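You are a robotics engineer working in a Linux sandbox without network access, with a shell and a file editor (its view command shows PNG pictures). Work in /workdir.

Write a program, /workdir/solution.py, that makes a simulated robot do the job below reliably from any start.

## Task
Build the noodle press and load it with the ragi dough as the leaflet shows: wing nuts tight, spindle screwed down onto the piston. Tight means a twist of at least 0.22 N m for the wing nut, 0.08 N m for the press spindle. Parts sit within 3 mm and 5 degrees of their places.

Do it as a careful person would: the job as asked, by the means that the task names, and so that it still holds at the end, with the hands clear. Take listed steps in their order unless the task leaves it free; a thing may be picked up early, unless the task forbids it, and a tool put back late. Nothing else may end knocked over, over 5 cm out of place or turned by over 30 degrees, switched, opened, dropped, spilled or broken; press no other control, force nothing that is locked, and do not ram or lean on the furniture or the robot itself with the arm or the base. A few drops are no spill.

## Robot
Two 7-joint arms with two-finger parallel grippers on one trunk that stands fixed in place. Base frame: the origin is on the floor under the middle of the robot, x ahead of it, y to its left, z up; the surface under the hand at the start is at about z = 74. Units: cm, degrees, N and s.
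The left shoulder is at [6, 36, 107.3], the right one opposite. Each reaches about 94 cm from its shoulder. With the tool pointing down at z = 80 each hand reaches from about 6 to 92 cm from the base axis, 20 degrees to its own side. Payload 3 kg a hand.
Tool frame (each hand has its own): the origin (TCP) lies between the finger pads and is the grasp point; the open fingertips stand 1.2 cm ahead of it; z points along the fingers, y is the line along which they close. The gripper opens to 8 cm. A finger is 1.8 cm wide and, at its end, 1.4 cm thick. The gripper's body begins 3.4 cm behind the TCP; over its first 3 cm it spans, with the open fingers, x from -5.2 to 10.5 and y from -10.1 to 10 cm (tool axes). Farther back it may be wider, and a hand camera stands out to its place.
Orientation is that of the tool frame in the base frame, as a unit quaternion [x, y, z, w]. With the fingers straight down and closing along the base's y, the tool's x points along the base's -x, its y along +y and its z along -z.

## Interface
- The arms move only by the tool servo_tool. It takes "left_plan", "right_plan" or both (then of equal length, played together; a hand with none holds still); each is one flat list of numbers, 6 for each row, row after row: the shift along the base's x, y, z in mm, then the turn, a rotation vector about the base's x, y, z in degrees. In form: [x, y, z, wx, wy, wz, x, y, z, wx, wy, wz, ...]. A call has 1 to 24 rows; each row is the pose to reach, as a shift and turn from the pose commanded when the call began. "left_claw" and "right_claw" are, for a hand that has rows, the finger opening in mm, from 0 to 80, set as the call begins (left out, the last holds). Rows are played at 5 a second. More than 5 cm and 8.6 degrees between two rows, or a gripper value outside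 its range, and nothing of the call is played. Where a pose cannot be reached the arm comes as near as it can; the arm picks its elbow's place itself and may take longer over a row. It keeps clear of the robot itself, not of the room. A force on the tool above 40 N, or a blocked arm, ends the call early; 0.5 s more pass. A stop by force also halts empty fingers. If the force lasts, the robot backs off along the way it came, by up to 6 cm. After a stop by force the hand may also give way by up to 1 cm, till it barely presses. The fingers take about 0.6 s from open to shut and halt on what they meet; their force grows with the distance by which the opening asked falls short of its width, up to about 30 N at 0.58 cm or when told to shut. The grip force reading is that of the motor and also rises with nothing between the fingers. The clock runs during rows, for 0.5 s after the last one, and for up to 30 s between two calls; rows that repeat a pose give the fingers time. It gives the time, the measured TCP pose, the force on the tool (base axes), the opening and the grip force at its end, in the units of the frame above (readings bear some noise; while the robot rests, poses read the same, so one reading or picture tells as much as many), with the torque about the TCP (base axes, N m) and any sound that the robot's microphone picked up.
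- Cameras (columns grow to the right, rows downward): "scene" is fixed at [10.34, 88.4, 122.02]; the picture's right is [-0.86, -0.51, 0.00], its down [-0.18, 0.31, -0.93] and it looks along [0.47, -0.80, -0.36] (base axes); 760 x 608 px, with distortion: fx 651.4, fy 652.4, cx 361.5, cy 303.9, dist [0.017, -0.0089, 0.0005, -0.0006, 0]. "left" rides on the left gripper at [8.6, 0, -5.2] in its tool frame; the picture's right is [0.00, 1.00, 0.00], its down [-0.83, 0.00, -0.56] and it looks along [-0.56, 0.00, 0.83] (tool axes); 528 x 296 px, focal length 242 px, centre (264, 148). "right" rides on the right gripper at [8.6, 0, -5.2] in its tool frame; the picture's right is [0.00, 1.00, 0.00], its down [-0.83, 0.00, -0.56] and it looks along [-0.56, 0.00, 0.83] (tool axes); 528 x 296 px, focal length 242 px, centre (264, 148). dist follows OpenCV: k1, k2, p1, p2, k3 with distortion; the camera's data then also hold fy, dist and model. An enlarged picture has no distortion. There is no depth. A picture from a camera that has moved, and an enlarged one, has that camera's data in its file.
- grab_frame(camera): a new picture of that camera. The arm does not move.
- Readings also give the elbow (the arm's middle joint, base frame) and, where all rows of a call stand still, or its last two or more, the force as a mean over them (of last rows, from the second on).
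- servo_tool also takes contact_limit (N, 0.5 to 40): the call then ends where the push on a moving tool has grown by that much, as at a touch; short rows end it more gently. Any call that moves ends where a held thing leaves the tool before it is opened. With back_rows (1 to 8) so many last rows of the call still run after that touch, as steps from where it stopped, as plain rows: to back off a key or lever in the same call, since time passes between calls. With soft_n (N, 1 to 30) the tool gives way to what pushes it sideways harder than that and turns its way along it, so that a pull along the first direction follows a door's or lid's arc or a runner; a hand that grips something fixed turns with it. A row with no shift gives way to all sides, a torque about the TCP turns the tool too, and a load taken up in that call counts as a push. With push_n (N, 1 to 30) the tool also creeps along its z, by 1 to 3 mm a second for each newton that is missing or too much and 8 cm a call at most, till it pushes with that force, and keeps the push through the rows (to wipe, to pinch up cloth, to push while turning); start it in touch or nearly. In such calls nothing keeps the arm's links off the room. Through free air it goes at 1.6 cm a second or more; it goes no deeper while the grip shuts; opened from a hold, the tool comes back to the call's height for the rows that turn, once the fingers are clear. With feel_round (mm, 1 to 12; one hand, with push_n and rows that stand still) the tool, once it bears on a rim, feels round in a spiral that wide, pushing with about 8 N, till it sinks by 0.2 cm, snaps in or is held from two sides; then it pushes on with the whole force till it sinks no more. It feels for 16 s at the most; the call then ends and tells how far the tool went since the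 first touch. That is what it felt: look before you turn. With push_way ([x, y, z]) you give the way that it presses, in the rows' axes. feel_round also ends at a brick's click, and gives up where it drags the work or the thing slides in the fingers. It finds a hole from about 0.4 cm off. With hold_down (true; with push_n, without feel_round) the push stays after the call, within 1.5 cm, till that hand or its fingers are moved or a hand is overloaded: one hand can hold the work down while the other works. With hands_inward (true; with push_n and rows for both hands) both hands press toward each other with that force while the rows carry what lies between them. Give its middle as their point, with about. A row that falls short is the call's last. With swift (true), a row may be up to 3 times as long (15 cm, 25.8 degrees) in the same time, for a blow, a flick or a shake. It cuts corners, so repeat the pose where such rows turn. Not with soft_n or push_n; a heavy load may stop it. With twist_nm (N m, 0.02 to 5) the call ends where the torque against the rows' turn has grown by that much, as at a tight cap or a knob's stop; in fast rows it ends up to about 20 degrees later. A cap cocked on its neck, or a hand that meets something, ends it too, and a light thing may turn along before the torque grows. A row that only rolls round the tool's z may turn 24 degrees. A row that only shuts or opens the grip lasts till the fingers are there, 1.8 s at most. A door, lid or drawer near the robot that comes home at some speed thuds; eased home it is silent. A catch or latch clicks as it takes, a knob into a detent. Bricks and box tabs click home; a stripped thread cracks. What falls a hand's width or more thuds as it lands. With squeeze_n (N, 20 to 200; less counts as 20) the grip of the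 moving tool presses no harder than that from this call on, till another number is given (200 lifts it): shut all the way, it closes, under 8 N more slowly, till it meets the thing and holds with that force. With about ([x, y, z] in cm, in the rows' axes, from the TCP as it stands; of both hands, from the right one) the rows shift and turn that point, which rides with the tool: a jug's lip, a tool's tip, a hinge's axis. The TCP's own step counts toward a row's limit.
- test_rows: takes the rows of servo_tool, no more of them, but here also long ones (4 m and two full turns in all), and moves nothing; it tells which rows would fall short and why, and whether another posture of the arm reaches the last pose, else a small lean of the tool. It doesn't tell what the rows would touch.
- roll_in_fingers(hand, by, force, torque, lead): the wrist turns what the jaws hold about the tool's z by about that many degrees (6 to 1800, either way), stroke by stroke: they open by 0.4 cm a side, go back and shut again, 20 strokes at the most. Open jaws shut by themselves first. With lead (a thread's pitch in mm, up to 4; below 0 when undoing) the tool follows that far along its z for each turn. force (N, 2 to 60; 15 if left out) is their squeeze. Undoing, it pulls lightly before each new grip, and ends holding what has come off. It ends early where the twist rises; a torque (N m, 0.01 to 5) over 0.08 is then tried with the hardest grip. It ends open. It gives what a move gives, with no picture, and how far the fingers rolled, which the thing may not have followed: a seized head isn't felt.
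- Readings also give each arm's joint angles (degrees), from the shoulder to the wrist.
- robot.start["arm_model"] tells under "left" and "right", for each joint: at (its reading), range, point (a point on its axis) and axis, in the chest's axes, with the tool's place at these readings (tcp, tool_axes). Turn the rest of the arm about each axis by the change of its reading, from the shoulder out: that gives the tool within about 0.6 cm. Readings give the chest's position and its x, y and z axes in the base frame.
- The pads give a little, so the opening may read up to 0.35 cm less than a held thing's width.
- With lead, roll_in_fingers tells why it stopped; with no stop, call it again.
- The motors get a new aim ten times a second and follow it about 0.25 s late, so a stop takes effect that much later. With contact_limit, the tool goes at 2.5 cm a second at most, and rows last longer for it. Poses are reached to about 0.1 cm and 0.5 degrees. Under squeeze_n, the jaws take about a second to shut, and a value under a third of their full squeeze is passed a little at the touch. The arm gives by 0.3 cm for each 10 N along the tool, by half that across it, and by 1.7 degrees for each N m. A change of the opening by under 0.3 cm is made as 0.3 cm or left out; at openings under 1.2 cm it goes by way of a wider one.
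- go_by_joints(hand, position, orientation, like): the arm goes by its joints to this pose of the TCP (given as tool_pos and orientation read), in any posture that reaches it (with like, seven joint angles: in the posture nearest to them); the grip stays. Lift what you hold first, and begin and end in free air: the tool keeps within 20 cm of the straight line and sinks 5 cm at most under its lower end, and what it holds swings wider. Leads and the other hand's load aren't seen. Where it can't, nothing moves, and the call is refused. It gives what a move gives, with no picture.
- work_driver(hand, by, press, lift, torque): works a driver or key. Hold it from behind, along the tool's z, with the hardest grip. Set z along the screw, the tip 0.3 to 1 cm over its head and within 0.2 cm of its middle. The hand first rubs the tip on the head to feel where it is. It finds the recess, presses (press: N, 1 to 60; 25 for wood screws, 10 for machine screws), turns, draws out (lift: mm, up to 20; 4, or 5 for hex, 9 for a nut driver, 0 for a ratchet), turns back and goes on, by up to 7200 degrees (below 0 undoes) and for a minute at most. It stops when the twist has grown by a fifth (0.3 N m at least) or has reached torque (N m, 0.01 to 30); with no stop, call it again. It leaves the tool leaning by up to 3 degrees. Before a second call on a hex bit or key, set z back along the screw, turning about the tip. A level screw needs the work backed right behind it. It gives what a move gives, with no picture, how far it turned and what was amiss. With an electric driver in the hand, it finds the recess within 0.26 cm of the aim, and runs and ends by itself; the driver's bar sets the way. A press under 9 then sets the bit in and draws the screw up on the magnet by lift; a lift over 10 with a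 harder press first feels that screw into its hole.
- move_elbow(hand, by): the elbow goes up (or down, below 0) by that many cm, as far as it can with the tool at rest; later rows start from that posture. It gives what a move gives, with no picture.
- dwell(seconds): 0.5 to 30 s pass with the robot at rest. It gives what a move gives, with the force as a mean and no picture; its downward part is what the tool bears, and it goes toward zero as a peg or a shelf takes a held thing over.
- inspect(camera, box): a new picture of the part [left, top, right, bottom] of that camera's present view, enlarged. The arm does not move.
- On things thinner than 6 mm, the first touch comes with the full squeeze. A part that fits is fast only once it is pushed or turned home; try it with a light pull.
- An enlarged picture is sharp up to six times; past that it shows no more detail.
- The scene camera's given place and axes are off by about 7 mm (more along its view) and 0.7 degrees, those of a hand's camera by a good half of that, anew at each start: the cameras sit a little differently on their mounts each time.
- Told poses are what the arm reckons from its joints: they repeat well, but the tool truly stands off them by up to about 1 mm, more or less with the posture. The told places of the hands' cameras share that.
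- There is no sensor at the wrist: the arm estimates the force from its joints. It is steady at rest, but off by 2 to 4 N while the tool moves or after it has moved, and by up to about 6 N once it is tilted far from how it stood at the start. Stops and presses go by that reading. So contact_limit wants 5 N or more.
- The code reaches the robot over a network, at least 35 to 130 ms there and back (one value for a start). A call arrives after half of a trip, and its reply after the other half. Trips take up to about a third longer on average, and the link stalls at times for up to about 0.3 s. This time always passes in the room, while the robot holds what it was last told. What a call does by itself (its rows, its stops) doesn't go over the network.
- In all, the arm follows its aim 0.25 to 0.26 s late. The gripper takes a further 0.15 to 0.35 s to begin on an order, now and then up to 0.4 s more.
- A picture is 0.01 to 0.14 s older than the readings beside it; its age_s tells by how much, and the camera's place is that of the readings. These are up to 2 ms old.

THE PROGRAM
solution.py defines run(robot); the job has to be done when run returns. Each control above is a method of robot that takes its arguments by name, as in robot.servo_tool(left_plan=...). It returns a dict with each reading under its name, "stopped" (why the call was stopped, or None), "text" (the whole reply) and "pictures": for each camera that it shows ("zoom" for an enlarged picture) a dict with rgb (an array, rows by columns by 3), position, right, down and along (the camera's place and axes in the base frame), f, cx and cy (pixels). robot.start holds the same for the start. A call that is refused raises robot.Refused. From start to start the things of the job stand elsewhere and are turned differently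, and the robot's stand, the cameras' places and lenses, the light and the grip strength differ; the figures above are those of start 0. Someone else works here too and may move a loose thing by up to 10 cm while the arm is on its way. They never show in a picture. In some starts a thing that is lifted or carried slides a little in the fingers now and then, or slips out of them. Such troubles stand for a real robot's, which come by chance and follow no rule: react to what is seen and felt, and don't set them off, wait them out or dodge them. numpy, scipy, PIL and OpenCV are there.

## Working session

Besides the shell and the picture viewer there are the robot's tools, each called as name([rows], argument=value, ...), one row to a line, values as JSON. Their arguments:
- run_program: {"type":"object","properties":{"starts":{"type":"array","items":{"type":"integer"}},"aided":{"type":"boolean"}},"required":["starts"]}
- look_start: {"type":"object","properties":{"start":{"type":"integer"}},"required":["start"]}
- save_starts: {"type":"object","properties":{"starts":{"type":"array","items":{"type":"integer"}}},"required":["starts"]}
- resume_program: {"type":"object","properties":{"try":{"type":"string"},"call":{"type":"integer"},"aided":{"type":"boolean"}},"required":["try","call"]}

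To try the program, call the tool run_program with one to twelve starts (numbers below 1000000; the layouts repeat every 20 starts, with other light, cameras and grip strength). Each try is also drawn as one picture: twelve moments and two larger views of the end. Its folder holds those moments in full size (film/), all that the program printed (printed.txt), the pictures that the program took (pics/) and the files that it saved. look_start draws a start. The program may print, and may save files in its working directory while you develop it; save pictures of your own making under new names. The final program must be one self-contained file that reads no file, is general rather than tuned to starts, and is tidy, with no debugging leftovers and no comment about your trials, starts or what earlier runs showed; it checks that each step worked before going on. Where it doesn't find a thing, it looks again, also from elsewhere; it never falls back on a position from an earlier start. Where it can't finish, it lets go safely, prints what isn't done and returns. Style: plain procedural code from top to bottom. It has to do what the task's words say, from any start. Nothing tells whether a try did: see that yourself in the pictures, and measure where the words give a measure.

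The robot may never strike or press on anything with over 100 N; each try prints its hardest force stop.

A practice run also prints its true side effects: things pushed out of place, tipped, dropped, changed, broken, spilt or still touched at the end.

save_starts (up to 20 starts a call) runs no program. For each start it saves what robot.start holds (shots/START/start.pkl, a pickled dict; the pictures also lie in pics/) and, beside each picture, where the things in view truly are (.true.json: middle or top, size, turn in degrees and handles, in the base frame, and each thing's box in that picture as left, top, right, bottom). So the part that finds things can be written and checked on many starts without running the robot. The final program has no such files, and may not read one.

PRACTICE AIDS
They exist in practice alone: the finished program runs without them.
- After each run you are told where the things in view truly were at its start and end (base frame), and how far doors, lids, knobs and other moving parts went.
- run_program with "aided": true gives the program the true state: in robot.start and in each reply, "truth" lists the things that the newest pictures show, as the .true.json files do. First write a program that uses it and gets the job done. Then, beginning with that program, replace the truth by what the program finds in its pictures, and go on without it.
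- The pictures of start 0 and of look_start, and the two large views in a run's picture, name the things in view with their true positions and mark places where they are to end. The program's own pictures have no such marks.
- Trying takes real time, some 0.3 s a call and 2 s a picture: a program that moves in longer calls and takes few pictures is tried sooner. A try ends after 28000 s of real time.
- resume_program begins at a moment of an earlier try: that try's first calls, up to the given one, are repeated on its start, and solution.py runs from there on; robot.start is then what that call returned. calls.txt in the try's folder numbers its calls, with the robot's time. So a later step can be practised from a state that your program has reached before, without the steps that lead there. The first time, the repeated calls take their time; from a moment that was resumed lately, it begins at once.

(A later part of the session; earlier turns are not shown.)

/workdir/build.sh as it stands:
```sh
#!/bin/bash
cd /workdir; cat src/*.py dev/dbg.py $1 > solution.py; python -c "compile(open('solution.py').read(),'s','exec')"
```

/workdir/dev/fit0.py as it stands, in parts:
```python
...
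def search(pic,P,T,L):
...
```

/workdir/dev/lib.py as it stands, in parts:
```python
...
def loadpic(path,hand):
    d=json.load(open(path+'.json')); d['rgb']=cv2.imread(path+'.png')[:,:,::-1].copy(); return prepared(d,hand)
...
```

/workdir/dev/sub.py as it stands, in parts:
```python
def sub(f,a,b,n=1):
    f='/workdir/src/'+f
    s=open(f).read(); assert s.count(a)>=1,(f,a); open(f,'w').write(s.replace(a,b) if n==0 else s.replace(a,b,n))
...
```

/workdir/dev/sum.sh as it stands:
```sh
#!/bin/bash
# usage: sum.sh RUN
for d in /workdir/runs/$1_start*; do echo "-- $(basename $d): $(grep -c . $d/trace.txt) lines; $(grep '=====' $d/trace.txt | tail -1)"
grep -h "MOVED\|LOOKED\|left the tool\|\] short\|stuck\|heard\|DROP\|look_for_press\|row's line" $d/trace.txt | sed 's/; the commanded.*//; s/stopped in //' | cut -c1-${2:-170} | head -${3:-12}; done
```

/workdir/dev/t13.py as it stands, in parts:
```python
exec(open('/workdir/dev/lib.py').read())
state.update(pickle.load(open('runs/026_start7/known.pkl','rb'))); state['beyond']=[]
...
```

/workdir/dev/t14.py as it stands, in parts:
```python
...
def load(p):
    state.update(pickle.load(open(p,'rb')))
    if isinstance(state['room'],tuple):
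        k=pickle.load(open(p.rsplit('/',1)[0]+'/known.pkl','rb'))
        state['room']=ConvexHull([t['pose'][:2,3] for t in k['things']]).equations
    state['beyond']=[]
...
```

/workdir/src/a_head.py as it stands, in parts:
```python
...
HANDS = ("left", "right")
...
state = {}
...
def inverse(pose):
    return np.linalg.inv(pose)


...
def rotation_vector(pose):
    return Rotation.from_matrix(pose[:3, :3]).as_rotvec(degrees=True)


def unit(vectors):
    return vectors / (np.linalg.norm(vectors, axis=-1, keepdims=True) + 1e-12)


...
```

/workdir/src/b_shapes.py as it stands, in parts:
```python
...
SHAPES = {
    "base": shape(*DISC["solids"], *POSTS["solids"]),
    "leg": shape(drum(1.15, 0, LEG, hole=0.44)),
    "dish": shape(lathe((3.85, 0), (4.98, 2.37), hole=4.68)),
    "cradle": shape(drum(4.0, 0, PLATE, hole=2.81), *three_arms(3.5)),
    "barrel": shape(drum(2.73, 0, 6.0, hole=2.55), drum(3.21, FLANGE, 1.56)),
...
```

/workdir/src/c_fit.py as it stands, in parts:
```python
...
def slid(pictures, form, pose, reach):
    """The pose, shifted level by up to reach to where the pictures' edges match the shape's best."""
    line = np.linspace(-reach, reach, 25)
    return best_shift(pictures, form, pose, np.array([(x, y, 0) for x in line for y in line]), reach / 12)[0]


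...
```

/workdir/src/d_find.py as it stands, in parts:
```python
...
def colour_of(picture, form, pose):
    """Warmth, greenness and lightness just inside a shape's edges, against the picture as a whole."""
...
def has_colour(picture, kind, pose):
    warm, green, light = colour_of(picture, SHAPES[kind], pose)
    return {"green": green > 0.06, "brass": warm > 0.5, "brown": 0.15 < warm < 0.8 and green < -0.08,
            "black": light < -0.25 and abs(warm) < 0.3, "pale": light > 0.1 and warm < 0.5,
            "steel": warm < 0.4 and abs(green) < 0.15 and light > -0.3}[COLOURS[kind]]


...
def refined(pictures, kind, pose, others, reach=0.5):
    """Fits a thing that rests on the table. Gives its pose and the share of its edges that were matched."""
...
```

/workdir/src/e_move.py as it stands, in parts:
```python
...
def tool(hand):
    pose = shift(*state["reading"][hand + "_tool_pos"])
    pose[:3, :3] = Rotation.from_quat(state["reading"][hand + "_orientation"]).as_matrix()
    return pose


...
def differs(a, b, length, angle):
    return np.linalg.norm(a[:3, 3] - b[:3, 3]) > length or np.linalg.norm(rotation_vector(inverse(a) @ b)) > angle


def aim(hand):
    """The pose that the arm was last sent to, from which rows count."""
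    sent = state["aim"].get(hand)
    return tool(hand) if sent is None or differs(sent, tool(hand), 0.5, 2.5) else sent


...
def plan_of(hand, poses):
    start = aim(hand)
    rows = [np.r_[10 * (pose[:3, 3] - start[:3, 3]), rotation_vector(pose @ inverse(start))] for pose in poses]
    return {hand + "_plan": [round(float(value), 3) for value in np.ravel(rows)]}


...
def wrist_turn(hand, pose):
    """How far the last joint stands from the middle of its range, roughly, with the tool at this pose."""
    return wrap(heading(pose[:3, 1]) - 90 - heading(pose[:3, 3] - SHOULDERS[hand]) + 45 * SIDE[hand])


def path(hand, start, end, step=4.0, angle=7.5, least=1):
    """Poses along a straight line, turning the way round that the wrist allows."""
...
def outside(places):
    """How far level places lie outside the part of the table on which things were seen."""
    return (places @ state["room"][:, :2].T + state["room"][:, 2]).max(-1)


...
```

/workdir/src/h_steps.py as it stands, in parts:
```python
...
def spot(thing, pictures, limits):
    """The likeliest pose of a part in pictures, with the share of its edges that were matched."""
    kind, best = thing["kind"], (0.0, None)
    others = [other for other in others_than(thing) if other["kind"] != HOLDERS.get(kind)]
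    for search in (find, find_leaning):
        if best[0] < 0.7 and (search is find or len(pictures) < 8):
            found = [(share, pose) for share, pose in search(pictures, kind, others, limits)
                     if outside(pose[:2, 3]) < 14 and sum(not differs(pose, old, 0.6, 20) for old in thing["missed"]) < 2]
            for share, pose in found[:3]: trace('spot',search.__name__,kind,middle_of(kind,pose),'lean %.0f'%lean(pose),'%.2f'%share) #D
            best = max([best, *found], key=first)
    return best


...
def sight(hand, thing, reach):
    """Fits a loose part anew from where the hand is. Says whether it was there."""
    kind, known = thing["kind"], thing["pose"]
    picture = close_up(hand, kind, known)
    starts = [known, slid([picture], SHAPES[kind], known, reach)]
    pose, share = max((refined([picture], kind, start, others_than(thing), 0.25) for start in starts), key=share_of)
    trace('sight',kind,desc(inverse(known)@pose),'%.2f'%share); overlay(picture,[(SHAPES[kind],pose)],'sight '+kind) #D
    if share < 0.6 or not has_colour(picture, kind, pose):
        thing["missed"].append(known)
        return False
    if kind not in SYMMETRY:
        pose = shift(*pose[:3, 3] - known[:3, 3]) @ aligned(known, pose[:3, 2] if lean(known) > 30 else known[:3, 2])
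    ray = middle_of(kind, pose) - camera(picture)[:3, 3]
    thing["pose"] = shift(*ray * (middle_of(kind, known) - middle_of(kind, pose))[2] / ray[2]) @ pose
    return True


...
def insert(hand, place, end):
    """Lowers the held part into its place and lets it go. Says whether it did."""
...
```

```bash
cd /workdir && cat > /tmp/a.py <<'E'
exec(open('dev/t14.py').read().split("if __name__")[0])
s=pickle.load(open('shots/0/start.pkl','rb'))
for h in HANDS:
    m=s['arm_model'][h]
    print(h,{k:(v if k!='joints' else '') for k,v in m.items()} if isinstance(m,dict) else m)
    if isinstance(m,dict) and 'joints' in m:
        for j in m['joints']: print(j)
import glob
rows=[]
for p in glob.glob('runs/03[12]_start*/s*.pkl'):
    if 'solution' in p: continue
    load(p)
    r=state['reading']
    for h in HANDS:
        rows.append((h,round(wrist_turn(h,tool(h))),r[h+'_joint angles'],np.round(tool(h)[:3,3])))
seen=set()
for x in sorted(rows,key=lambda x:(x[0],x[1])):
    k=(x[0],x[1]//8)
    if k not in seen: seen.add(k); print(x)
E
python /tmp/a.py
```

```text
left {'at': [16.15, 23.1, 3.76, 99.43, -1.69, 57.46, 20.44], 'range': [[-164.0, 164.0], [-99.0, 99.0], [-164.0, 164.0], [6.0, 174.0], [-164.0, 164.0], [-33.0, 179.0], [-209.0, 119.0]], 'point': [[6.0, 36.0, 0.0], [6.0, 36.0, 0.0], [17.91, 32.55, 29.07], [25.03, 29.93, 25.84], [59.6, 17.24, 12.17], [59.6, 17.24, 12.17], [67.85, 14.14, 1.48]], 'axis': [[0.0, 0.0, -1.0], [0.2782, 0.9605, 0.0], [-0.3769, 0.1091, -0.9198], [0.3355, 0.9417, -0.0257], [-0.7899, 0.2961, 0.537], [0.3505, 0.9366, -0.0008], [-0.0007, 0.0011, 1.0]], 'slides': [False, False, False, False, False, False, False], 'tcp': [67.86, 14.13, -8.52], 'tool_axes': [[-1.0, 0.0012, -0.0007], [0.0013, 1.0, -0.0011], [0.0007, -0.0011, -1.0]]}
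right {'at': [3.33, -24.57, 4.56, 144.26, 2.29, 60.2, 6.25], 'range': [[-164.0, 164.0], [-99.0, 99.0], [-164.0, 164.0], [6.0, 174.0], [-164.0, 164.0], [-33.0, 179.0], [-209.0, 119.0]], 'point': [[6.0, -36.0, 0.0], [6.0, -36.0, 0.0], [-7.12, -36.76, 28.74], [0.31, -35.67, 32.16], [37.47, -31.19, 20.27], [37.47, -31.19, 20.27], [46.23, -30.2, 9.58]], 'axis': [[0.0, 0.0, 1.0], [-0.0581, 0.9983, 0.0], [-0.4152, -0.0242, 0.9094], [-0.1302, 0.9909, -0.0331], [0.8629, 0.0968, -0.496], [-0.1106, 0.9939, 0.0016], [0.0008, 0.0017, -1.0]], 'slides': [False, False, False, False, False, False, False], 'tcp': [46.24, -30.18, -0.42], 'tool_axes': [[-1.0, -0.0016, -0.0008], [-0.0016, 1.0, 0.0017], [0.0008, 0.0017, -1.0]]}
('left', -79, [-30.5, 35.5, 60.9, 98.4, -33.9, 66.3, -103.6], array([ 67.,  14., 101.]))
('left', -61, [11.2, -6.7, 22.4, 135.9, 3.7, 50.5, -108.9], array([ 46.,   9., 101.]))
('left', -37, [17.6, -8.6, 12.9, 147.3, 3.1, 41.1, -84.1], array([44., 14., 96.]))
('left', -7, [16.6, 13.4, 16.8, 125.9, -43.7, 28.7, -15.2], array([57.,  4., 95.]))
('left', 6, [5.5, 17.9, 21.1, 118.4, -43.9, 39.1, -3.3], array([63., 12., 95.]))
('left', 9, [9.0, 32.7, 7.8, 89.1, -4.9, 58.6, -33.6], array([73., 18., 96.]))
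('left', 16, [16.3, -54.4, -33.7, 145.7, -27.1, 84.3, -1.6], array([ 34.,  52., 114.]))
('left', 26, [-95.5, -27.2, 109.1, 122.7, 32.8, 52.8, -41.2], array([59., 20., 96.]))
('left', 33, [-1.6, 26.8, 23.9, 102.6, -13.1, 53.0, -3.5], array([67., 14., 95.]))
('left', 41, [-2.6, 31.7, 43.6, 103.0, -26.3, 55.1, 12.6], array([59., -2., 95.]))
('left', 48, [-15.6, 18.8, 44.1, 119.3, -17.2, 48.9, 14.6], array([57., 10., 95.]))
('left', 62, [124.1, -15.5, -91.6, 137.5, -22.9, 44.1, 34.0], array([47., 10., 95.]))
('left', 65, [65.6, -0.4, -31.5, 139.0, 0.0, 40.9, 20.1], array([46.,  9., 95.]))
('left', 74, [44.9, -0.6, -10.7, 139.7, -0.7, 40.0, 29.5], array([46.,  9., 95.]))
('left', 98, [52.6, -1.5, -22.0, 119.0, 7.1, 68.4, 47.6], array([ 50.,   8., 107.]))
('right', -53, [39.6, 21.5, 2.4, 108.0, -1.0, 50.5, 8.2], array([53.,  6., 95.]))
('right', -48, [47.9, 20.6, 5.3, 109.6, -3.2, 49.5, 5.2], array([44., 14., 95.]))
('right', -40, [59.1, 23.0, -5.8, 105.8, 3.1, 51.2, -7.4], array([44., 15., 95.]))
('right', -32, [17.1, 20.7, 32.8, 113.7, -14.3, 50.0, -3.5], array([46.,  9., 95.]))
('right', -18, [15.1, -64.7, -42.4, 143.9, -37.9, 92.7, 11.6], array([ 28., -60., 114.]))
('right', -16, [44.7, 10.1, 10.4, 127.5, -39.5, 39.9, 5.3], array([41.,  8., 95.]))
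('right', -8, [50.0, 28.7, 7.7, 100.3, -35.2, 44.7, -10.1], array([47., 20., 95.]))
('right', 1, [28.8, 22.3, 18.0, 112.4, -41.8, 36.8, -13.2], array([53.,  9., 95.]))
('right', 16, [150.0, -55.1, -92.7, 121.4, -60.7, 70.4, -22.3], array([44.,  4., 96.]))
('right', 26, [26.4, 7.2, 20.1, 128.3, -3.7, 45.1, -67.8], array([43.,  3., 96.]))
```

```bash
cd /workdir && ls runs/032_start6/pics | sed -n 1,6p; ls runs/032_start6/pics | grep -E "^4(2[3-6]|4[6-9])"; cat > /tmp/a.py <<'E'
exec(open('dev/t14.py').read().split("if __name__")[0])
load('runs/032_start6/s12.pkl')
th=[t for t in state['things'] if t['kind']=='wing nut' and abs(t['pose'][1,3]+23)<2][0]
import glob
for n in (423,425,446,448):
    f=glob.glob(f'runs/032_start6/pics/{n}_*.png')
    if not f: print(n,'none'); continue
    p=loadpic(f[0][:-4],'left')
    pose,share=refined([p],'wing nut',slid([p],SHAPES['wing nut'],th['pose'],0.5),[],0.25)
    print(n,share,colour_of(p,SHAPES['wing nut'],pose))
E
python /tmp/a.py
```

```text
000_left.json
000_left.png
000_right.json
000_right.png
000_scene.json
000_scene.png
423_left.json
423_left.png
424_zoom.json
424_zoom.png
446_zoom.json
446_zoom.png
423 0.5975609756097561 [ 0.071 -0.025  0.021]
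425 none
446 0.0 [0. 0. 0.]
448 none
```

```bash
cd /workdir && ls runs/032_start6/pics | grep png | sed -n '/^41[5-9]/,$p' | head -30 | tr '\n' ' '; cat > /tmp/a.py <<'E'
exec(open('dev/t14.py').read().split("if __name__")[0])
load('runs/032_start6/s12.pkl')
th=[t for t in state['things'] if t['kind']=='wing nut' and abs(t['pose'][1,3]+23)<2][0]
import glob
for f in sorted(glob.glob(f'runs/032_start6/pics/4[1-5]*_zoom.png')):
    p=loadpic(f[:-4],'left')
    pose,share=refined([p],'wing nut',slid([p],SHAPES['wing nut'],th['pose'],0.5),[],0.25)
    if share>0.7: print(f,share,colour_of(p,SHAPES['wing nut'],pose))
E
python /tmp/a.py
```

```text
416_zoom.png 418_zoom.png 422_zoom.png 423_left.png 424_zoom.png 433_zoom.png 439_zoom.png 441_zoom.png 444_zoom.png 446_zoom.png 451_zoom.png 452_left.png 453_zoom.png 460_zoom.png 466_zoom.png 468_zoom.png 473_zoom.png 476_zoom.png 479_zoom.png 482_zoom.png 490_zoom.png 492_zoom.png 497_zoom.png 500_zoom.png 503_zoom.png 507_zoom.png 510_zoom.png 513_zoom.png 516_zoom.png 519_zoom.png 
```

```bash
cd /workdir && cat > /tmp/a.py <<'E'
exec(open('dev/t14.py').read().split("if __name__")[0])
load('runs/032_start6/s12.pkl')
th=[t for t in state['things'] if t['kind']=='wing nut' and abs(t['pose'][1,3]+23)<2][0]
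import glob
for f in sorted(glob.glob(f'runs/032_start6/pics/4[3-9]*_zoom.png')):
    p=loadpic(f[:-4],'left')
    pose,share=refined([p],'wing nut',slid([p],SHAPES['wing nut'],th['pose'],0.5),[],0.25)
    if share>0.7: print(f,share,colour_of(p,SHAPES['wing nut'],pose))
E
python /tmp/a.py
```

```text
runs/032_start6/pics/466_zoom.png 0.9386503067484663 [ 0.082 -0.028  0.006]
runs/032_start6/pics/468_zoom.png 0.9451219512195121 [ 0.062 -0.019 -0.302]
runs/032_start6/pics/473_zoom.png 0.7590361445783133 [ 0.089 -0.028  0.066]
runs/032_start6/pics/476_zoom.png 0.8292682926829268 [ 0.095 -0.033  0.031]
runs/032_start6/pics/479_zoom.png 0.7875 [ 0.089 -0.032  0.118]
runs/032_start6/pics/482_zoom.png 0.7484276729559748 [ 0.089 -0.03   0.118]
runs/032_start6/pics/490_zoom.png 0.9325153374233128 [ 0.083 -0.028  0.   ]
runs/032_start6/pics/492_zoom.png 0.926829268292683 [ 0.062 -0.018 -0.311]
runs/032_start6/pics/497_zoom.png 0.7831325301204819 [ 0.086 -0.033  0.065]
```

```bash
cd /workdir && cat > /tmp/e.py <<'E'
import sys; sys.path.insert(0,'/workdir/dev')
from sub import *
sub('src/e_move.py','''    start = aim(hand)
    rows = [np.r_[10 * (pose[:3, 3] - start[:3, 3]), rotation_vector(pose @ inverse(start))] for pose in poses]
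    return {hand + "_plan": [round(float(value), 3) for value in np.ravel(rows)]}
''','''    """Poses as rows for the robot. A turn of over half a circle goes on the same way round."""
    start, rows = aim(hand), [np.zeros(6)]
    for pose in poses:
        short = rotation_vector(pose @ inverse(start))
        swing = min(short, short - 360 * unit(short), key=lambda vector: np.linalg.norm(vector - rows[-1][3:]))
        rows.append(np.r_[10 * (pose[:3, 3] - start[:3, 3]), swing])
    return {hand + "_plan": [round(float(value), 3) for value in np.ravel(rows[1:])]}
''')
sub('src/h_steps.py','''    if share < 0.6 or not has_colour(picture, kind, pose):
''','''    if share < 0.6 or share < 0.85 and not has_colour(picture, kind, pose):
''')
sub('src/h_steps.py','''            found = [(share, pose) for share, pose in search(pictures, kind, others, limits)
                     if outside(pose[:2, 3]) < 14 and sum(not differs(pose, old, 0.6, 20) for old in thing["missed"]) < 2]
''','''            found = [(share - 0.1 * sum(not differs(pose, old, 0.6, 20) for old in thing["missed"]), pose)
                     for share, pose in search(pictures, kind, others, limits) if outside(pose[:2, 3]) < 14]
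''')
E
cat dev/sub.py; python /tmp/e.py && ./build.sh dev/x0.py
```

```text
def sub(f,a,b,n=1):
    f='/workdir/src/'+f
    s=open(f).read(); assert s.count(a)>=1,(f,a); open(f,'w').write(s.replace(a,b) if n==0 else s.replace(a,b,n))
def cut(f,a,b,new):
    f='/workdir/src/'+f
    s=open(f).read(); i=s.index(a); j=s.index(b,i+1) if b else len(s); open(f,'w').write(s[:i]+new+s[j:])Traceback (most recent call last):
  File "/tmp/e.py", line 3, in <module>
    sub('src/e_move.py','''    start = aim(hand)
    ~~~^^^^^^^^^^^^^^^^^^^^^^^^^^^^^^^^^^^^^^^^^
        rows = [np.r_[10 * (pose[:3, 3] - start[:3, 3]), rotation_vector(pose @ inverse(start))] for pose in poses]
        ^^^^^^^^^^^^^^^^^^^^^^^^^^^^^^^^^^^^^^^^^^^^^^^^^^^^^^^^^^^^^^^^^^^^^^^^^^^^^^^^^^^^^^^^^^^^^^^^^^^^^^^^^^^
    ...<7 lines>...
        return {hand + "_plan": [round(float(value), 3) for value in np.ravel(rows[1:])]}
        ^^^^^^^^^^^^^^^^^^^^^^^^^^^^^^^^^^^^^^^^^^^^^^^^^^^^^^^^^^^^^^^^^^^^^^^^^^^^^^^^^
    ''')
    ^^^^
  File "/workdir/dev/sub.py", line 3, in sub
    s=open(f).read(); assert s.count(a)>=1,(f,a); open(f,'w').write(s.replace(a,b) if n==0 else s.replace(a,b,n))
      ~~~~^^^
FileNotFoundError: [Errno 2] No such file or directory: '/workdir/src/src/e_move.py'
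```

run_program(starts=[0,6,10,11,12,13,14,15], aided=true)

```text
start 0: the program ran to its end; ended at 521 s after 392 calls; force stops 0; side effects: none; picture: runs/033_start0/film.png
truly, at the start (base frame, cm): press base middle [61.5, 4.6, 82.0], turned -84.0 degrees; steel noodle dish middle [54.7, 21.5, 75.2], turned -91.0 degrees; barrel cradle middle [71.0, 23.2, 75.8], turned -90.0 degrees; head plate middle [83.1, 43.0, 75.0], turned -24.0 degrees; press barrel middle [46.3, -35.6, 77.0], turned 74.0 degrees; noodle die middle [57.8, -36.4, 74.6], turned 49.0 degrees; ragi dough middle [50.9, -19.5, 75.9], turned -99.0 degrees; brass piston middle [60.9, -17.4, 75.6], turned -152.0 degrees; black press leg middle [77.7, -21.4, 76.7], turned 113.0 degrees; steel press sleeve middle [75.3, 12.4, 77.1], turned 64.0 degrees; black press leg middle [42.7, -24.5, 76.7], turned 101.0 degrees; steel press sleeve middle [47.0, -2.2, 77.1], turned 84.0 degrees; black press leg middle [78.0, -39.8, 76.7], turned 31.0 degrees; steel press sleeve middle [61.2, -25.5, 77.1], turned 66.0 degrees; wing nut middle [76.9, -28.2, 74.9], turned 93.0 degrees; wing nut middle [47.0, 3.8, 74.9], turned -50.0 degrees
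truly, at the end (base frame, cm): press base middle [61.5, 4.6, 82.0], turned -84.0 degrees; steel noodle dish middle [61.6, 4.5, 77.0], turned -145.0 degrees; barrel cradle middle [60.9, 2.9, 81.7], turned 156.0 degrees; head plate middle [83.1, 43.0, 75.0], turned -24.0 degrees; press barrel middle [61.6, 4.4, 83.9], turned 142.0 degrees; noodle die middle [61.6, 4.5, 81.8], turned 72.0 degrees; ragi dough middle [46.4, -34.0, 75.5], turned -118.0 degrees; brass piston middle [60.9, -17.4, 75.6], turned -152.0 degrees; black press leg middle [58.8, -1.7, 78.5], turned 132.0 degrees; steel press sleeve middle [75.3, 12.4, 77.1], turned 64.0 degrees; black press leg middle [57.5, 10.0, 78.5], turned 135.0 degrees; steel press sleeve middle [47.0, -2.2, 77.1], turned 84.0 degrees; black press leg middle [68.2, 5.2, 78.5], turned 65.0 degrees; steel press sleeve middle [61.2, -25.5, 77.1], turned 66.0 degrees; wing nut middle [76.9, -28.2, 74.9], turned 93.0 degrees; wing nut middle [47.0, 3.8, 74.9], turned -50.0 degrees
Not done: dough, piston, sleeve, sleeve, sleeve, head plate, wing nut, wing nut, wing nut, spindle

start 6: the program ran to its end; ended at 917 s after 649 calls; force stops 0; side effects: none; picture: runs/033_start6/film.png
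truly, at the start (base frame, cm): press base middle [46.5, 19.6, 82.0], turned -90.0 degrees; steel noodle dish middle [35.2, 35.7, 75.2], turned -86.0 degrees; barrel cradle middle [52.3, 43.6, 75.8], turned -82.0 degrees; head plate middle [49.9, 64.7, 75.0], turned 69.0 degrees; press barrel middle [46.3, 1.1, 77.0], turned 98.0 degrees; noodle die middle [57.8, -2.9, 74.6], turned -134.0 degrees; ragi dough middle [32.5, 3.0, 75.9], turned -96.0 degrees; brass piston middle [73.7, -1.4, 75.6], turned 6.0 degrees; black press leg middle [47.5, -8.4, 76.7], turned 54.0 degrees; steel press sleeve middle [51.6, 32.9, 77.1], turned 8.0 degrees; black press leg middle [64.2, 9.2, 76.7], turned 175.0 degrees; steel press sleeve middle [30.9, -14.9, 77.1], turned 100.0 degrees; black press leg middle [29.4, -7.8, 76.7], turned -158.0 degrees; steel press sleeve middle [63.5, 4.3, 77.1], turned -37.0 degrees; wing nut middle [50.9, -21.8, 74.9], turned 174.0 degrees; wing nut middle [39.9, -9.3, 74.9], turned -133.0 degrees
truly, at the end (base frame, cm): press base middle [46.5, 19.6, 82.0], turned -90.0 degrees; steel noodle dish middle [46.4, 19.6, 77.0], turned -101.0 degrees; barrel cradle middle [48.2, 19.7, 81.7], turned -90.0 degrees; head plate middle [45.7, 21.2, 89.3], turned 30.0 degrees; press barrel middle [46.6, 19.7, 83.9], turned 111.0 degrees; brass piston middle [46.6, 19.6, 86.1], turned -26.0 degrees; black press leg middle [43.1, 25.6, 78.5], turned 85.0 degrees; steel press sleeve middle [43.1, 13.8, 85.2], turned 67.0 degrees; black press leg middle [43.1, 13.7, 78.5], turned 97.0 degrees; steel press sleeve middle [53.3, 19.6, 85.2], turned 147.0 degrees; black press leg middle [53.3, 19.6, 78.5], turned -113.0 degrees; steel press sleeve middle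 [43.2, 25.5, 85.2], turned -4.0 degrees; wing nut middle [53.3, 19.6, 90.1], turned 164.0 degrees; wing nut middle [32.9, -13.2, 75.1], turned 93.0 degrees; wing nut middle [32.5, 13.0, 74.9], turned 105.0 degrees; steel saucer middle [32.5, 3.0, 74.5], turned -96.0 degrees
Not done: wing nut, wing nut, spindle

start 10: the program ran to its end; ended at 1515 s after 1057 calls; force stops 0; side effects: press nut1 on the floor; picture: runs/033_start10/film.png
truly, at the start (base frame, cm): press base middle [61.1, 4.9, 82.0], turned -90.0 degrees; steel noodle dish middle [42.3, 16.1, 75.2], turned 77.0 degrees; barrel cradle middle [65.2, 24.0, 75.8], turned -98.0 degrees; head plate middle [65.6, 43.1, 75.0], turned -21.0 degrees; press barrel middle [64.7, -21.0, 77.0], turned 64.0 degrees; noodle die middle [47.4, -5.0, 74.6], turned 99.0 degrees; ragi dough middle [44.0, -20.4, 75.9], turned -93.0 degrees; brass piston middle [53.2, -16.7, 75.6], turned -126.0 degrees; black press leg middle [70.1, -12.7, 76.7], turned 179.0 degrees; steel press sleeve middle [73.4, 6.5, 77.1], turned 31.0 degrees; black press leg middle [55.7, -10.6, 76.7], turned 175.0 degrees; steel press sleeve middle [64.4, -13.9, 77.1], turned 137.0 degrees; black press leg middle [45.7, 2.2, 76.7], turned -86.0 degrees; steel press sleeve middle [51.8, -28.4, 77.1], turned 138.0 degrees; wing nut middle [78.9, -26.8, 74.9], turned -58.0 degrees; wing nut middle [58.1, -33.8, 74.9], turned 60.0 degrees
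truly, at the end (base frame, cm): press base middle [61.1, 4.9, 82.0], turned -90.0 degrees; steel noodle dish middle [61.1, 4.8, 77.0], turned 108.0 degrees; barrel cradle middle [62.8, 5.0, 81.7], turned -89.0 degrees; head plate middle [62.8, 5.0, 89.3], turned -90.0 degrees; press barrel middle [61.2, 5.0, 83.9], turned 78.0 degrees; brass piston middle [61.2, 5.1, 86.1], turned -109.0 degrees; black press leg middle [57.7, 10.8, 78.5], turned -157.0 degrees; steel press sleeve middle [57.7, -1.0, 85.2], turned 15.0 degrees; black press leg middle [57.7, -0.9, 78.5], turned 174.0 degrees; steel press sleeve middle [57.7, 10.8, 85.2], turned 163.0 degrees; black press leg middle [67.9, 4.9, 78.5], turned -78.0 degrees; steel press sleeve middle [67.9, 4.9, 85.2], turned 158.0 degrees; wing nut middle [67.9, 4.9, 90.2], turned 170.0 degrees; wing nut middle [57.7, 10.8, 90.2], turned 169.0 degrees; press spindle middle [48.5, 32.8, 79.0], turned -50.0 degrees
Not done: wing nut, spindle

start 11: the program ran to its end; ended at 651 s after 491 calls; force stops 0; side effects: none; picture: runs/033_start11/film.png
truly, at the start (base frame, cm): press base middle [63.0, 25.0, 82.0], turned -90.0 degrees; steel noodle dish middle [44.9, 20.7, 75.2], turned 39.0 degrees; barrel cradle middle [72.2, 43.9, 75.8], turned -99.0 degrees; head plate middle [74.3, 61.3, 75.0], turned 4.0 degrees; press barrel middle [62.9, -18.5, 77.0], turned -113.0 degrees; noodle die middle [60.0, -6.4, 74.6], turned 125.0 degrees; ragi dough middle [49.1, 4.3, 75.9], turned -96.0 degrees; brass piston middle [52.1, -4.8, 75.6], turned -78.0 degrees; black press leg middle [76.2, 21.2, 76.7], turned 104.0 degrees; steel press sleeve middle [47.2, -11.3, 77.1], turned -72.0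 degrees; black press leg middle [64.8, 11.5, 76.7], turned -20.0 degrees; steel press sleeve middle [84.0, 1.1, 77.1], turned 145.0 degrees; black press leg middle [78.0, 14.8, 76.7], turned -84.0 degrees; steel press sleeve middle [73.5, -5.0, 77.1], turned -53.0 degrees; wing nut middle [81.3, 26.6, 74.9], turned -137.0 degrees; wing nut middle [70.2, 6.3, 74.9], turned -129.0 degrees
truly, at the end (base frame, cm): press base middle [63.0, 25.0, 82.0], turned -90.0 degrees; steel noodle dish middle [62.9, 25.0, 77.0], turned -19.0 degrees; barrel cradle middle [64.6, 25.0, 81.7], turned -90.0 degrees; head plate middle [74.3, 61.3, 75.0], turned 4.0 degrees; press barrel middle [63.0, 25.0, 83.9], turned -24.0 degrees; noodle die middle [62.8, 25.0, 82.4], turned 152.0 degrees; ragi dough middle [63.3, 25.0, 84.3], turned -88.0 degrees; brass piston middle [52.1, -4.8, 75.6], turned -78.0 degrees; black press leg middle [59.6, 19.1, 78.5], turned 93.0 degrees; steel press sleeve middle [47.2, -11.3, 77.1], turned -72.0 degrees; black press leg middle [69.8, 25.0, 78.5], turned -14.0 degrees; steel press sleeve middle [84.0, 1.1, 77.1], turned 145.0 degrees; black press leg middle [59.6, 30.9, 78.5], turned -54.0 degrees; steel press sleeve middle [73.5, -5.0, 77.1], turned -53.0 degrees; wing nut middle [81.3, 26.6, 74.9], turned -137.0 degrees; wing nut middle [70.2, 6.3, 74.9], turned -129.0 degrees
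Not done: dough, piston, sleeve, sleeve, sleeve, head plate, wing nut, wing nut, wing nut, spindle

start 12: the program ran to its end; ended at 1733 s after 1178 calls; force stops 1, the hardest at 40 N; side effects: none; picture: runs/033_start12/film.png
truly, at the start (base frame, cm): press base middle [47.0, 16.3, 82.0], turned 80.0 degrees; steel noodle dish middle [38.2, 35.0, 75.2], turned -28.0 degrees; barrel cradle middle [59.0, 39.5, 75.8], turned -58.0 degrees; head plate middle [62.6, 63.0, 75.0], turned 31.0 degrees; press barrel middle [50.1, -21.1, 77.0], turned -83.0 degrees; noodle die middle [70.5, -12.3, 74.6], turned 129.0 degrees; ragi dough middle [37.5, -1.6, 75.9], turned -100.0 degrees; brass piston middle [66.1, 3.6, 75.6], turned -5.0 degrees; black press leg middle [58.6, -4.3, 76.7], turned -44.0 degrees; steel press sleeve middle [46.9, 0.2, 77.1], turned 160.0 degrees; black press leg middle [55.7, 2.7, 76.7], turned 33.0 degrees; steel press sleeve middle [64.3, 22.6, 77.1], turned -126.0 degrees; black press leg middle [62.9, -15.7, 76.7], turned -63.0 degrees; steel press sleeve middle [69.0, 21.0, 77.1], turned 2.0 degrees; wing nut middle [68.8, 11.2, 74.9], turned -148.0 degrees; wing nut middle [33.1, 24.7, 74.9], turned -143.0 degrees
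truly, at the end (base frame, cm): press base middle [46.9, 16.3, 82.0], turned 79.0 degrees; steel noodle dish middle [46.7, 16.3, 77.0], turned -144.0 degrees; barrel cradle middle [48.1, 17.5, 81.7], turned -41.0 degrees; head plate middle [48.0, 17.6, 89.3], turned -41.0 degrees; press barrel middle [47.0, 16.3, 83.9], turned -48.0 degrees; brass piston middle [47.1, 16.2, 86.1], turned 1.0 degrees; black press leg middle [40.2, 17.6, 78.5], turned -37.0 degrees; steel press sleeve middle [51.4, 21.4, 85.2], turned -176.0 degrees; black press leg middle [49.2, 9.9, 78.5], turned 29.0 degrees; steel press sleeve middle [49.2, 9.8, 85.2], turned -136.0 degrees; steel press sleeve middle [40.3, 17.6, 85.2], turned -17.0 degrees; wing nut middle [40.3, 17.6, 90.2], turned -8.0 degrees; wing nut middle [49.1, 9.8, 90.1], turned 160.0 degrees; wing nut middle [51.4, 21.4, 90.2], turned -1.0 degrees; press spindle middle [46.9, 16.3, 92.1], turned 50.0 degrees; spindle block middle [42.6, 52.1, 76.0], turned -75.0 degrees
The press is built and loaded.

start 13: the program ran to its end; ended at 1568 s after 986 calls; force stops 0; side effects: none; picture: runs/033_start13/film.png
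truly, at the start (base frame, cm): press base middle [56.3, 16.1, 82.0], turned -90.0 degrees; steel noodle dish middle [39.8, 18.9, 75.2], turned -12.0 degrees; barrel cradle middle [67.2, 36.9, 75.8], turned -94.0 degrees; head plate middle [61.3, 62.2, 75.0], turned -53.0 degrees; press barrel middle [64.6, -28.2, 77.0], turned 151.0 degrees; noodle die middle [67.1, -6.3, 74.6], turned -50.0 degrees; ragi dough middle [46.3, 0.8, 75.9], turned -98.0 degrees; brass piston middle [55.2, -20.9, 75.6], turned 154.0 degrees; black press leg middle [38.1, 7.9, 76.7], turned -106.0 degrees; steel press sleeve middle [45.8, -27.3, 77.1], turned -141.0 degrees; black press leg middle [54.4, 2.9, 76.7], turned 155.0 degrees; steel press sleeve middle [70.7, 7.2, 77.1], turned -96.0 degrees; black press leg middle [53.4, -7.3, 76.7], turned -93.0 degrees; steel press sleeve middle [72.6, -17.5, 77.1], turned -64.0 degrees; wing nut middle [62.1, 2.7, 74.9], turned 14.0 degrees; wing nut middle [66.1, -13.1, 74.9], turned -10.0 degrees
truly, at the end (base frame, cm): press base middle [56.3, 16.1, 82.0], turned -91.0 degrees; steel noodle dish middle [56.3, 16.2, 77.0], turned 12.0 degrees; barrel cradle middle [58.0, 16.0, 81.7], turned -91.0 degrees; head plate middle [58.0, 16.1, 89.3], turned -91.0 degrees; press barrel middle [56.2, 16.0, 83.9], turned -153.0 degrees; brass piston middle [56.2, 16.1, 86.1], turned -165.0 degrees; black press leg middle [63.1, 16.0, 78.5], turned -79.0 degrees; steel press sleeve middle [63.1, 16.0, 85.2], turned -97.0 degrees; black press leg middle [52.8, 10.2, 78.5], turned 169.0 degrees; steel press sleeve middle [52.8, 10.3, 85.2], turned -98.0 degrees; black press leg middle [53.0, 22.1, 78.5], turned -62.0 degrees; steel press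 sleeve middle [53.0, 22.0, 85.2], turned -28.0 degrees; wing nut middle [52.8, 10.3, 90.2], turned -178.0 degrees; wing nut middle [63.1, 16.0, 90.1], turned -35.0 degrees; wing nut middle [53.0, 22.1, 90.1], turned -14.0 degrees; press spindle middle [56.3, 16.1, 92.1], turned 53.0 degrees
The press is built and loaded.

start 14: the program ran to its end; ended at 631 s after 485 calls; force stops 0; side effects: none; picture: runs/033_start14/film.png
truly, at the start (base frame, cm): press base middle [59.3, 1.4, 82.0], turned -90.0 degrees; steel noodle dish middle [47.5, 19.8, 75.2], turned 10.0 degrees; barrel cradle middle [64.4, 23.4, 75.8], turned -59.0 degrees; head plate middle [64.3, 44.1, 75.0], turned -109.0 degrees; press barrel middle [70.3, -29.7, 77.0], turned -66.0 degrees; noodle die middle [49.8, -34.1, 74.6], turned 171.0 degrees; ragi dough middle [45.1, -15.3, 75.9], turned -95.0 degrees; brass piston middle [44.6, -6.1, 75.6], turned -113.0 degrees; black press leg middle [38.4, 12.7, 76.7], turned -126.0 degrees; steel press sleeve middle [64.7, -15.9, 77.1], turned -107.0 degrees; black press leg middle [48.1, -27.8, 76.7], turned -91.0 degrees; steel press sleeve middle [55.8, -16.6, 77.1], turned -15.0 degrees; black press leg middle [47.3, -23.0, 76.7], turned -134.0 degrees; steel press sleeve middle [54.1, -25.6, 77.1], turned 48.0 degrees; wing nut middle [36.3, -3.8, 74.9], turned 96.0 degrees; wing nut middle [71.5, 4.2, 74.9], turned -110.0 degrees
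truly, at the end (base frame, cm): press base middle [59.3, 1.4, 82.0], turned -90.0 degrees; steel noodle dish middle [59.3, 1.4, 77.0], turned 23.0 degrees; barrel cradle middle [61.0, 1.4, 81.7], turned -90.0 degrees; head plate middle [58.4, 0.0, 89.3], turned 150.0 degrees; press barrel middle [59.3, 1.3, 83.9], turned -6.0 degrees; brass piston middle [59.4, 1.4, 86.1], turned -96.0 degrees; black press leg middle [55.8, -4.5, 78.5], turned -158.0 degrees; steel press sleeve middle [56.0, 7.3, 85.2], turned -86.0 degrees; black press leg middle [66.1, 1.3, 78.5], turned -135.0 degrees; steel press sleeve middle [55.9, -4.5, 85.2], turned -17.0 degrees; steel press sleeve middle [66.1, 1.3, 85.2], turned 65.0 degrees; wing nut middle [36.3, -3.8, 74.9], turned 96.0 degrees; wing nut middle [71.5, 4.2, 74.9], turned -110.0 degrees; wing nut middle [41.7, 20.0, 74.9], turned -114.0 degrees; press spindle middle [48.9, 34.9, 79.0], turned -77.0 degrees
Not done: wing nut, wing nut, wing nut, spindle

start 15: the program ran to its end; ended at 1504 s after 1054 calls; force stops 0; side effects: none; picture: runs/033_start15/film.png
truly, at the start (base frame, cm): press base middle [53.4, 19.5, 82.0], turned -92.0 degrees; steel noodle dish middle [41.0, 42.6, 75.2], turned 94.0 degrees; barrel cradle middle [59.8, 38.4, 75.8], turned -86.0 degrees; head plate middle [66.7, 60.4, 75.0], turned -61.0 degrees; press barrel middle [59.7, -24.1, 77.0], turned 142.0 degrees; noodle die middle [34.6, 11.3, 74.6], turned -55.0 degrees; ragi dough middle [35.9, -0.7, 75.9], turned -82.0 degrees; brass piston middle [47.8, -6.5, 75.6], turned -1.0 degrees; black press leg middle [43.7, -14.0, 76.7], turned -171.0 degrees; steel press sleeve middle [46.7, -0.8, 77.1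], turned 15.0 degrees; black press leg middle [61.7, -16.1, 76.7], turned 62.0 degrees; steel press sleeve middle [60.5, -5.0, 77.1], turned -103.0 degrees; black press leg middle [57.7, 3.0, 76.7], turned 93.0 degrees; steel press sleeve middle [40.7, 19.5, 77.1], turned -129.0 degrees; wing nut middle [37.2, -16.4, 74.9], turned 62.0 degrees; wing nut middle [35.3, 20.9, 74.9], turned -177.0 degrees
truly, at the end (base frame, cm): press base middle [53.4, 19.6, 82.0], turned -92.0 degrees; steel noodle dish middle [53.4, 19.5, 77.0], turned 35.0 degrees; barrel cradle middle [55.2, 19.5, 81.7], turned -92.0 degrees; head plate middle [55.2, 19.5, 89.3], turned -92.0 degrees; press barrel middle [53.5, 19.5, 83.9], turned -176.0 degrees; brass piston middle [53.4, 19.4, 86.1], turned 24.0 degrees; black press leg middle [60.2, 19.3, 78.5], turned -139.0 degrees; steel press sleeve middle [50.2, 25.6, 85.2], turned 34.0 degrees; black press leg middle [50.3, 25.6, 78.5], turned 99.0 degrees; steel press sleeve middle [60.2, 19.3, 85.2], turned -77.0 degrees; black press leg middle [49.8, 13.8, 78.5], turned 96.0 degrees; steel press sleeve middle [49.8, 13.8, 85.2], turned -141.0 degrees; wing nut middle [50.8, -15.9, 74.9], turned -1.0 degrees; wing nut middle [60.2, 19.3, 90.2], turned -176.0 degrees; wing nut middle [50.3, 25.6, 90.2], turned -15.0 degrees; press spindle middle [43.0, 53.4, 79.0], turned -40.0 degrees
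Not done: wing nut, spindle
```

```bash
cd /workdir && sed -i "s#sub('src/#sub('#" /tmp/e.py && python /tmp/e.py && ./build.sh dev/x0.py && dev/sum.sh 033 200 14
```

```text
-- 033_start0: 233 lines; [270 406] ===== 7 dough
[137 218] stuck -1.19 p [68.28  5.32 93.76] rv [ 0.23 -0.23 36.11] F [-1.7, -1.3, 8.4] Tz -0.08 gap 2.25 29.9
[282 421] STOP row 3 (right hand): the held thing left the tool
[310 447] stuck 1.64 p [61.23  3.45 91.63] rv [-1.4   4.43 34.82] F [0.2, 0.0, 1.5] Tz -0.08 gap 3.53 1.3
[315 451] stuck 0.94 p [61.51  3.37 90.93] rv [-1.4   4.43 34.82] F [-0.2, -0.5, 1.9] Tz -0.18 gap 3.53 1.6
[337 469] stuck 0.74 p [61.53  3.28 90.79] rv [-1.4   4.43 34.82] F [2.1, -0.3, 0.9] Tz -0.11 gap 3.53 1.5
[342 474] stuck -0.00 p [61.61  3.32 90.05] rv [-1.4   4.31 34.82] F [1.1, -1.9, 1.0] Tz -0.21 gap 3.53 1.4
[364 491] stuck 0.77 p [61.81  3.2  90.82] rv [-1.4   4.42 34.2 ] F [0.8, 1.9, 1.3] Tz -0.08 gap 3.53 1.5
[369 496] stuck 0.20 p [61.82  3.2  90.25] rv [-1.28  4.54 34.78] F [2.2, 1.6, 2.4] Tz -0.07 gap 3.53 1.7
-- 033_start10: 409 lines; [1055 1509] ===== 15 wing nut
[137 209] stuck -1.17 p [67.97  4.84 93.78] rv [ -0.35  -0.23 -30.02] F [-2.5, 0.7, 6.0] Tz -0.03 gap 2.26 25.9
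[282 403] STOP row 1 (left hand): the held thing left the tool
[432 603] STOP row 16 (right hand): the held thing left the tool
[432 603]    > servo_tool heard: thud
[516 721] LOOKED wing nut True near [ 49.39 -11.33  74.87] est [ 66.77 -25.11  74.83] 90 [([78.9, -26.8, 74.9], 90), ([66.8, -25.0, 74.9], 90)]
[699 995]    > servo_tool heard: thud, thud
[700 996] MOVED wing nut [-60.7  39.4   1.3] 18 was [array([ 78.9, -26.8,  74.9]), array([ 58.1, -33.8,  74.9]), array([ 58. , -33.8,  77.9])]
[908 1276] LOOKED wing nut True near [45.65  4.55 74.  ] est [77.85 28.88 75.91] 56 [([67.9, 4.9, 90.2], 0), ([-61.2, 39.5, 1.1], 0)]
-- 033_start11: 149 lines; [277 386] ===== 7 dough
[175 250] stuck -0.21 p [59.42 19.13 94.64] rv [ -0.23  -2.07 -14.95] F [0.0, -0.5, -0.7] Tz 0.07 gap 2.18 24.0
[294 406] STOP row 1 (left hand): the held thing left the tool
[489 641] LOOKED dough False near [62.88 24.95 81.52] est [62.88 24.95 83.07] 0 [([63.3, 25.0, 84.3], 68)]
-- 033_start12: 959 lines; [1175 1726] ===== 17 end
[131 206] stuck -1.15 p [51.35 21.53 93.79] rv [ 0.35 -0.35 49.8 ] F [-2.9, -1.8, 9.0] Tz 0.23 gap 2.15 37.4
[161 256] stuck -1.13 p [40.26 17.39 93.89] rv [  0.12  -0.46 -24.13] F [-1.0, 1.5, 0.7] Tz -0.07 gap 2.23 36.9
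[187 289] stuck -1.18 p [49.4   9.9  93.72] rv [  0.35  -1.15 -24.24] F [-1.0, 3.0, 8.4] Tz -0.04 gap 2.25 36.5
[280 416] STOP row 3 (left hand): the held thing left the tool
[584 842] short   0.06  -0.00  -0.38 rv [ 0.84 -0.28 -0.37] [136.8, -21.1, -151.7, 156.7, -86.9, 15.4, 45.0]
[599 867] LOOKED wing nut True near [39.75 36.17 74.92] est [38.72 36.65 74.91] 86 [([38.8, 36.7, 74.9], 90), ([33.1, 24.7, 74.9], 90)]
[642 930]    > servo_tool heard: thud | stops so far: 1
[664 962] LOOKED wing nut True near [58.59 -1.71 74.88] est [52.92 -1.02 74.84] 90 [([52.9, -0.9, 74.9], 90), ([33.1, 24.7, 74.9], 90)]
[838 1236] short   0.11  -0.09  -5.51 rv [-0.16 -0.05 -0.8 ] [108.0, -2.8, -93.2, 173.7, -23.4, 6.9, -15.4]
[853 1260] LOOKED wing nut True near [33.73 23.77 74.79] est [33.   24.7  74.87] 90 [([40.3, 17.6, 90.2], 0), ([33.1, 24.7, 74.9], 90)]
-- 033_start13: 389 lines; [983 1560] ===== 17 end
[184 289] stuck -1.11 p [52.87 10.07 93.89] rv [  0.     0.23 -30.6 ] F [0.8, 0.3, 1.0] Tz 0.28 gap 2.24 35.8
[211 329] stuck -1.19 p [57.35 19.13 90.11] rv [  0.35   0.12 -18.89] F [-0.1, 0.7, -1.4] Tz 0.26 gap 1.16 35.8
[278 424] STOP row 3 (left hand): the held thing left the tool
[370 556] stuck -0.07 p [52.83 21.84 95.44] rv [ 0.24 -0.47 44.92] F [1.1, -0.4, -1.0] Tz 0.03 gap 1.72 35.6
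[615 953] LOOKED wing nut True near [ 54.91 -14.11  74.88] est [ 54.14 -14.94  74.82] 90 [([62.1, 2.7, 74.9], 90), ([63.1, 16.0, 90.1], 0)]
-- 033_start14: 250 lines; [423 578] ===== 13 wing nut
[162 246] stuck -1.14 p [55.98  7.15 93.91] rv [ 0.23  0.   44.41] F [3.1, 2.6, 6.6] Tz -0.06 gap 2.16 24.4
-- 033_start15: 395 lines; [1052 1498] ===== 15 wing nut
[133 202] stuck -1.22 p [60.03 19.27 93.81] rv [  0.    -0.46 -16.8 ] F [-2.8, 2.0, 9.9] Tz 0.29 gap 2.24 43.4
[197 284] STOP row 3 (left hand): the held thing left the tool
[211 301] LOOKED cradle True near [59.86 38.32 75.4 ] est [59.72 38.76 75.77] 0 [([59.8, 38.8, 75.8], 0)]
[303 414] STOP row 3 (left hand): the held thing left the tool
[319 433] LOOKED dough True near [35.84 -0.8  74.35] est [35.4  -1.11 76.06] 0 [([35.5, -1.1, 75.9], 0)]
[338 454] STOP row 10 (left hand): the held thing left the tool
[338 454]    > servo_tool heard: thud
[354 473] LOOKED dough True near [41.95  6.84 74.51] est [39.86  4.23 75.67] 0 [([39.9, 4.2, 75.5], 0)]
[371 492] STOP row 3 (left hand): the held thing left the tool
[386 509] LOOKED dough True near [39.79  4.18 74.12] est [39.83  4.2  75.63] 0 [([39.9, 4.2, 75.5], 0)]
[459 591] stuck -1.11 p [60.11 19.19 94.36] rv [ -0.12  -0.35 -16.68] F [0.4, 1.7, 3.9] Tz 0.24 gap 1.77 44.2
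[510 656] stuck -1.19 p [49.81 13.6  94.26] rv [ -0.23  -0.93 -31.94] F [0.7, 0.9, 3.2] Tz 0.24 gap 1.69 43.8
[561 730] STOP row 4 (right hand): the held thing left the tool
[578 752] LOOKED wing nut True near [ 50.3  -17.59  74.87] est [ 50.74 -15.86  74.88] 90 [([50.8, -15.8, 74.9], 90), ([35.3, 20.9, 74.9], 90)]
-- 033_start6: 297 lines; [587 846] ===== 14 wing nut
[134 221] stuck -1.14 p [53.34 19.55 93.79] rv [  0.8   -0.23 -15.17] F [-1.0, -1.1, -1.0] Tz 0.0 gap 2.23 44.8
[269 394] STOP row 3 (right hand): the held thing left the tool
[349 497] STOP row 3 (left hand): the held thing left the tool
[363 516] LOOKED sleeve True near [63.55  4.29 74.04] est [63.6   4.3  77.15] 0 [([51.6, 32.9, 77.1], 0), ([53.3, 19.6, 85.2], 0), ([63.6, 4.3, 77.1], 0)]
```

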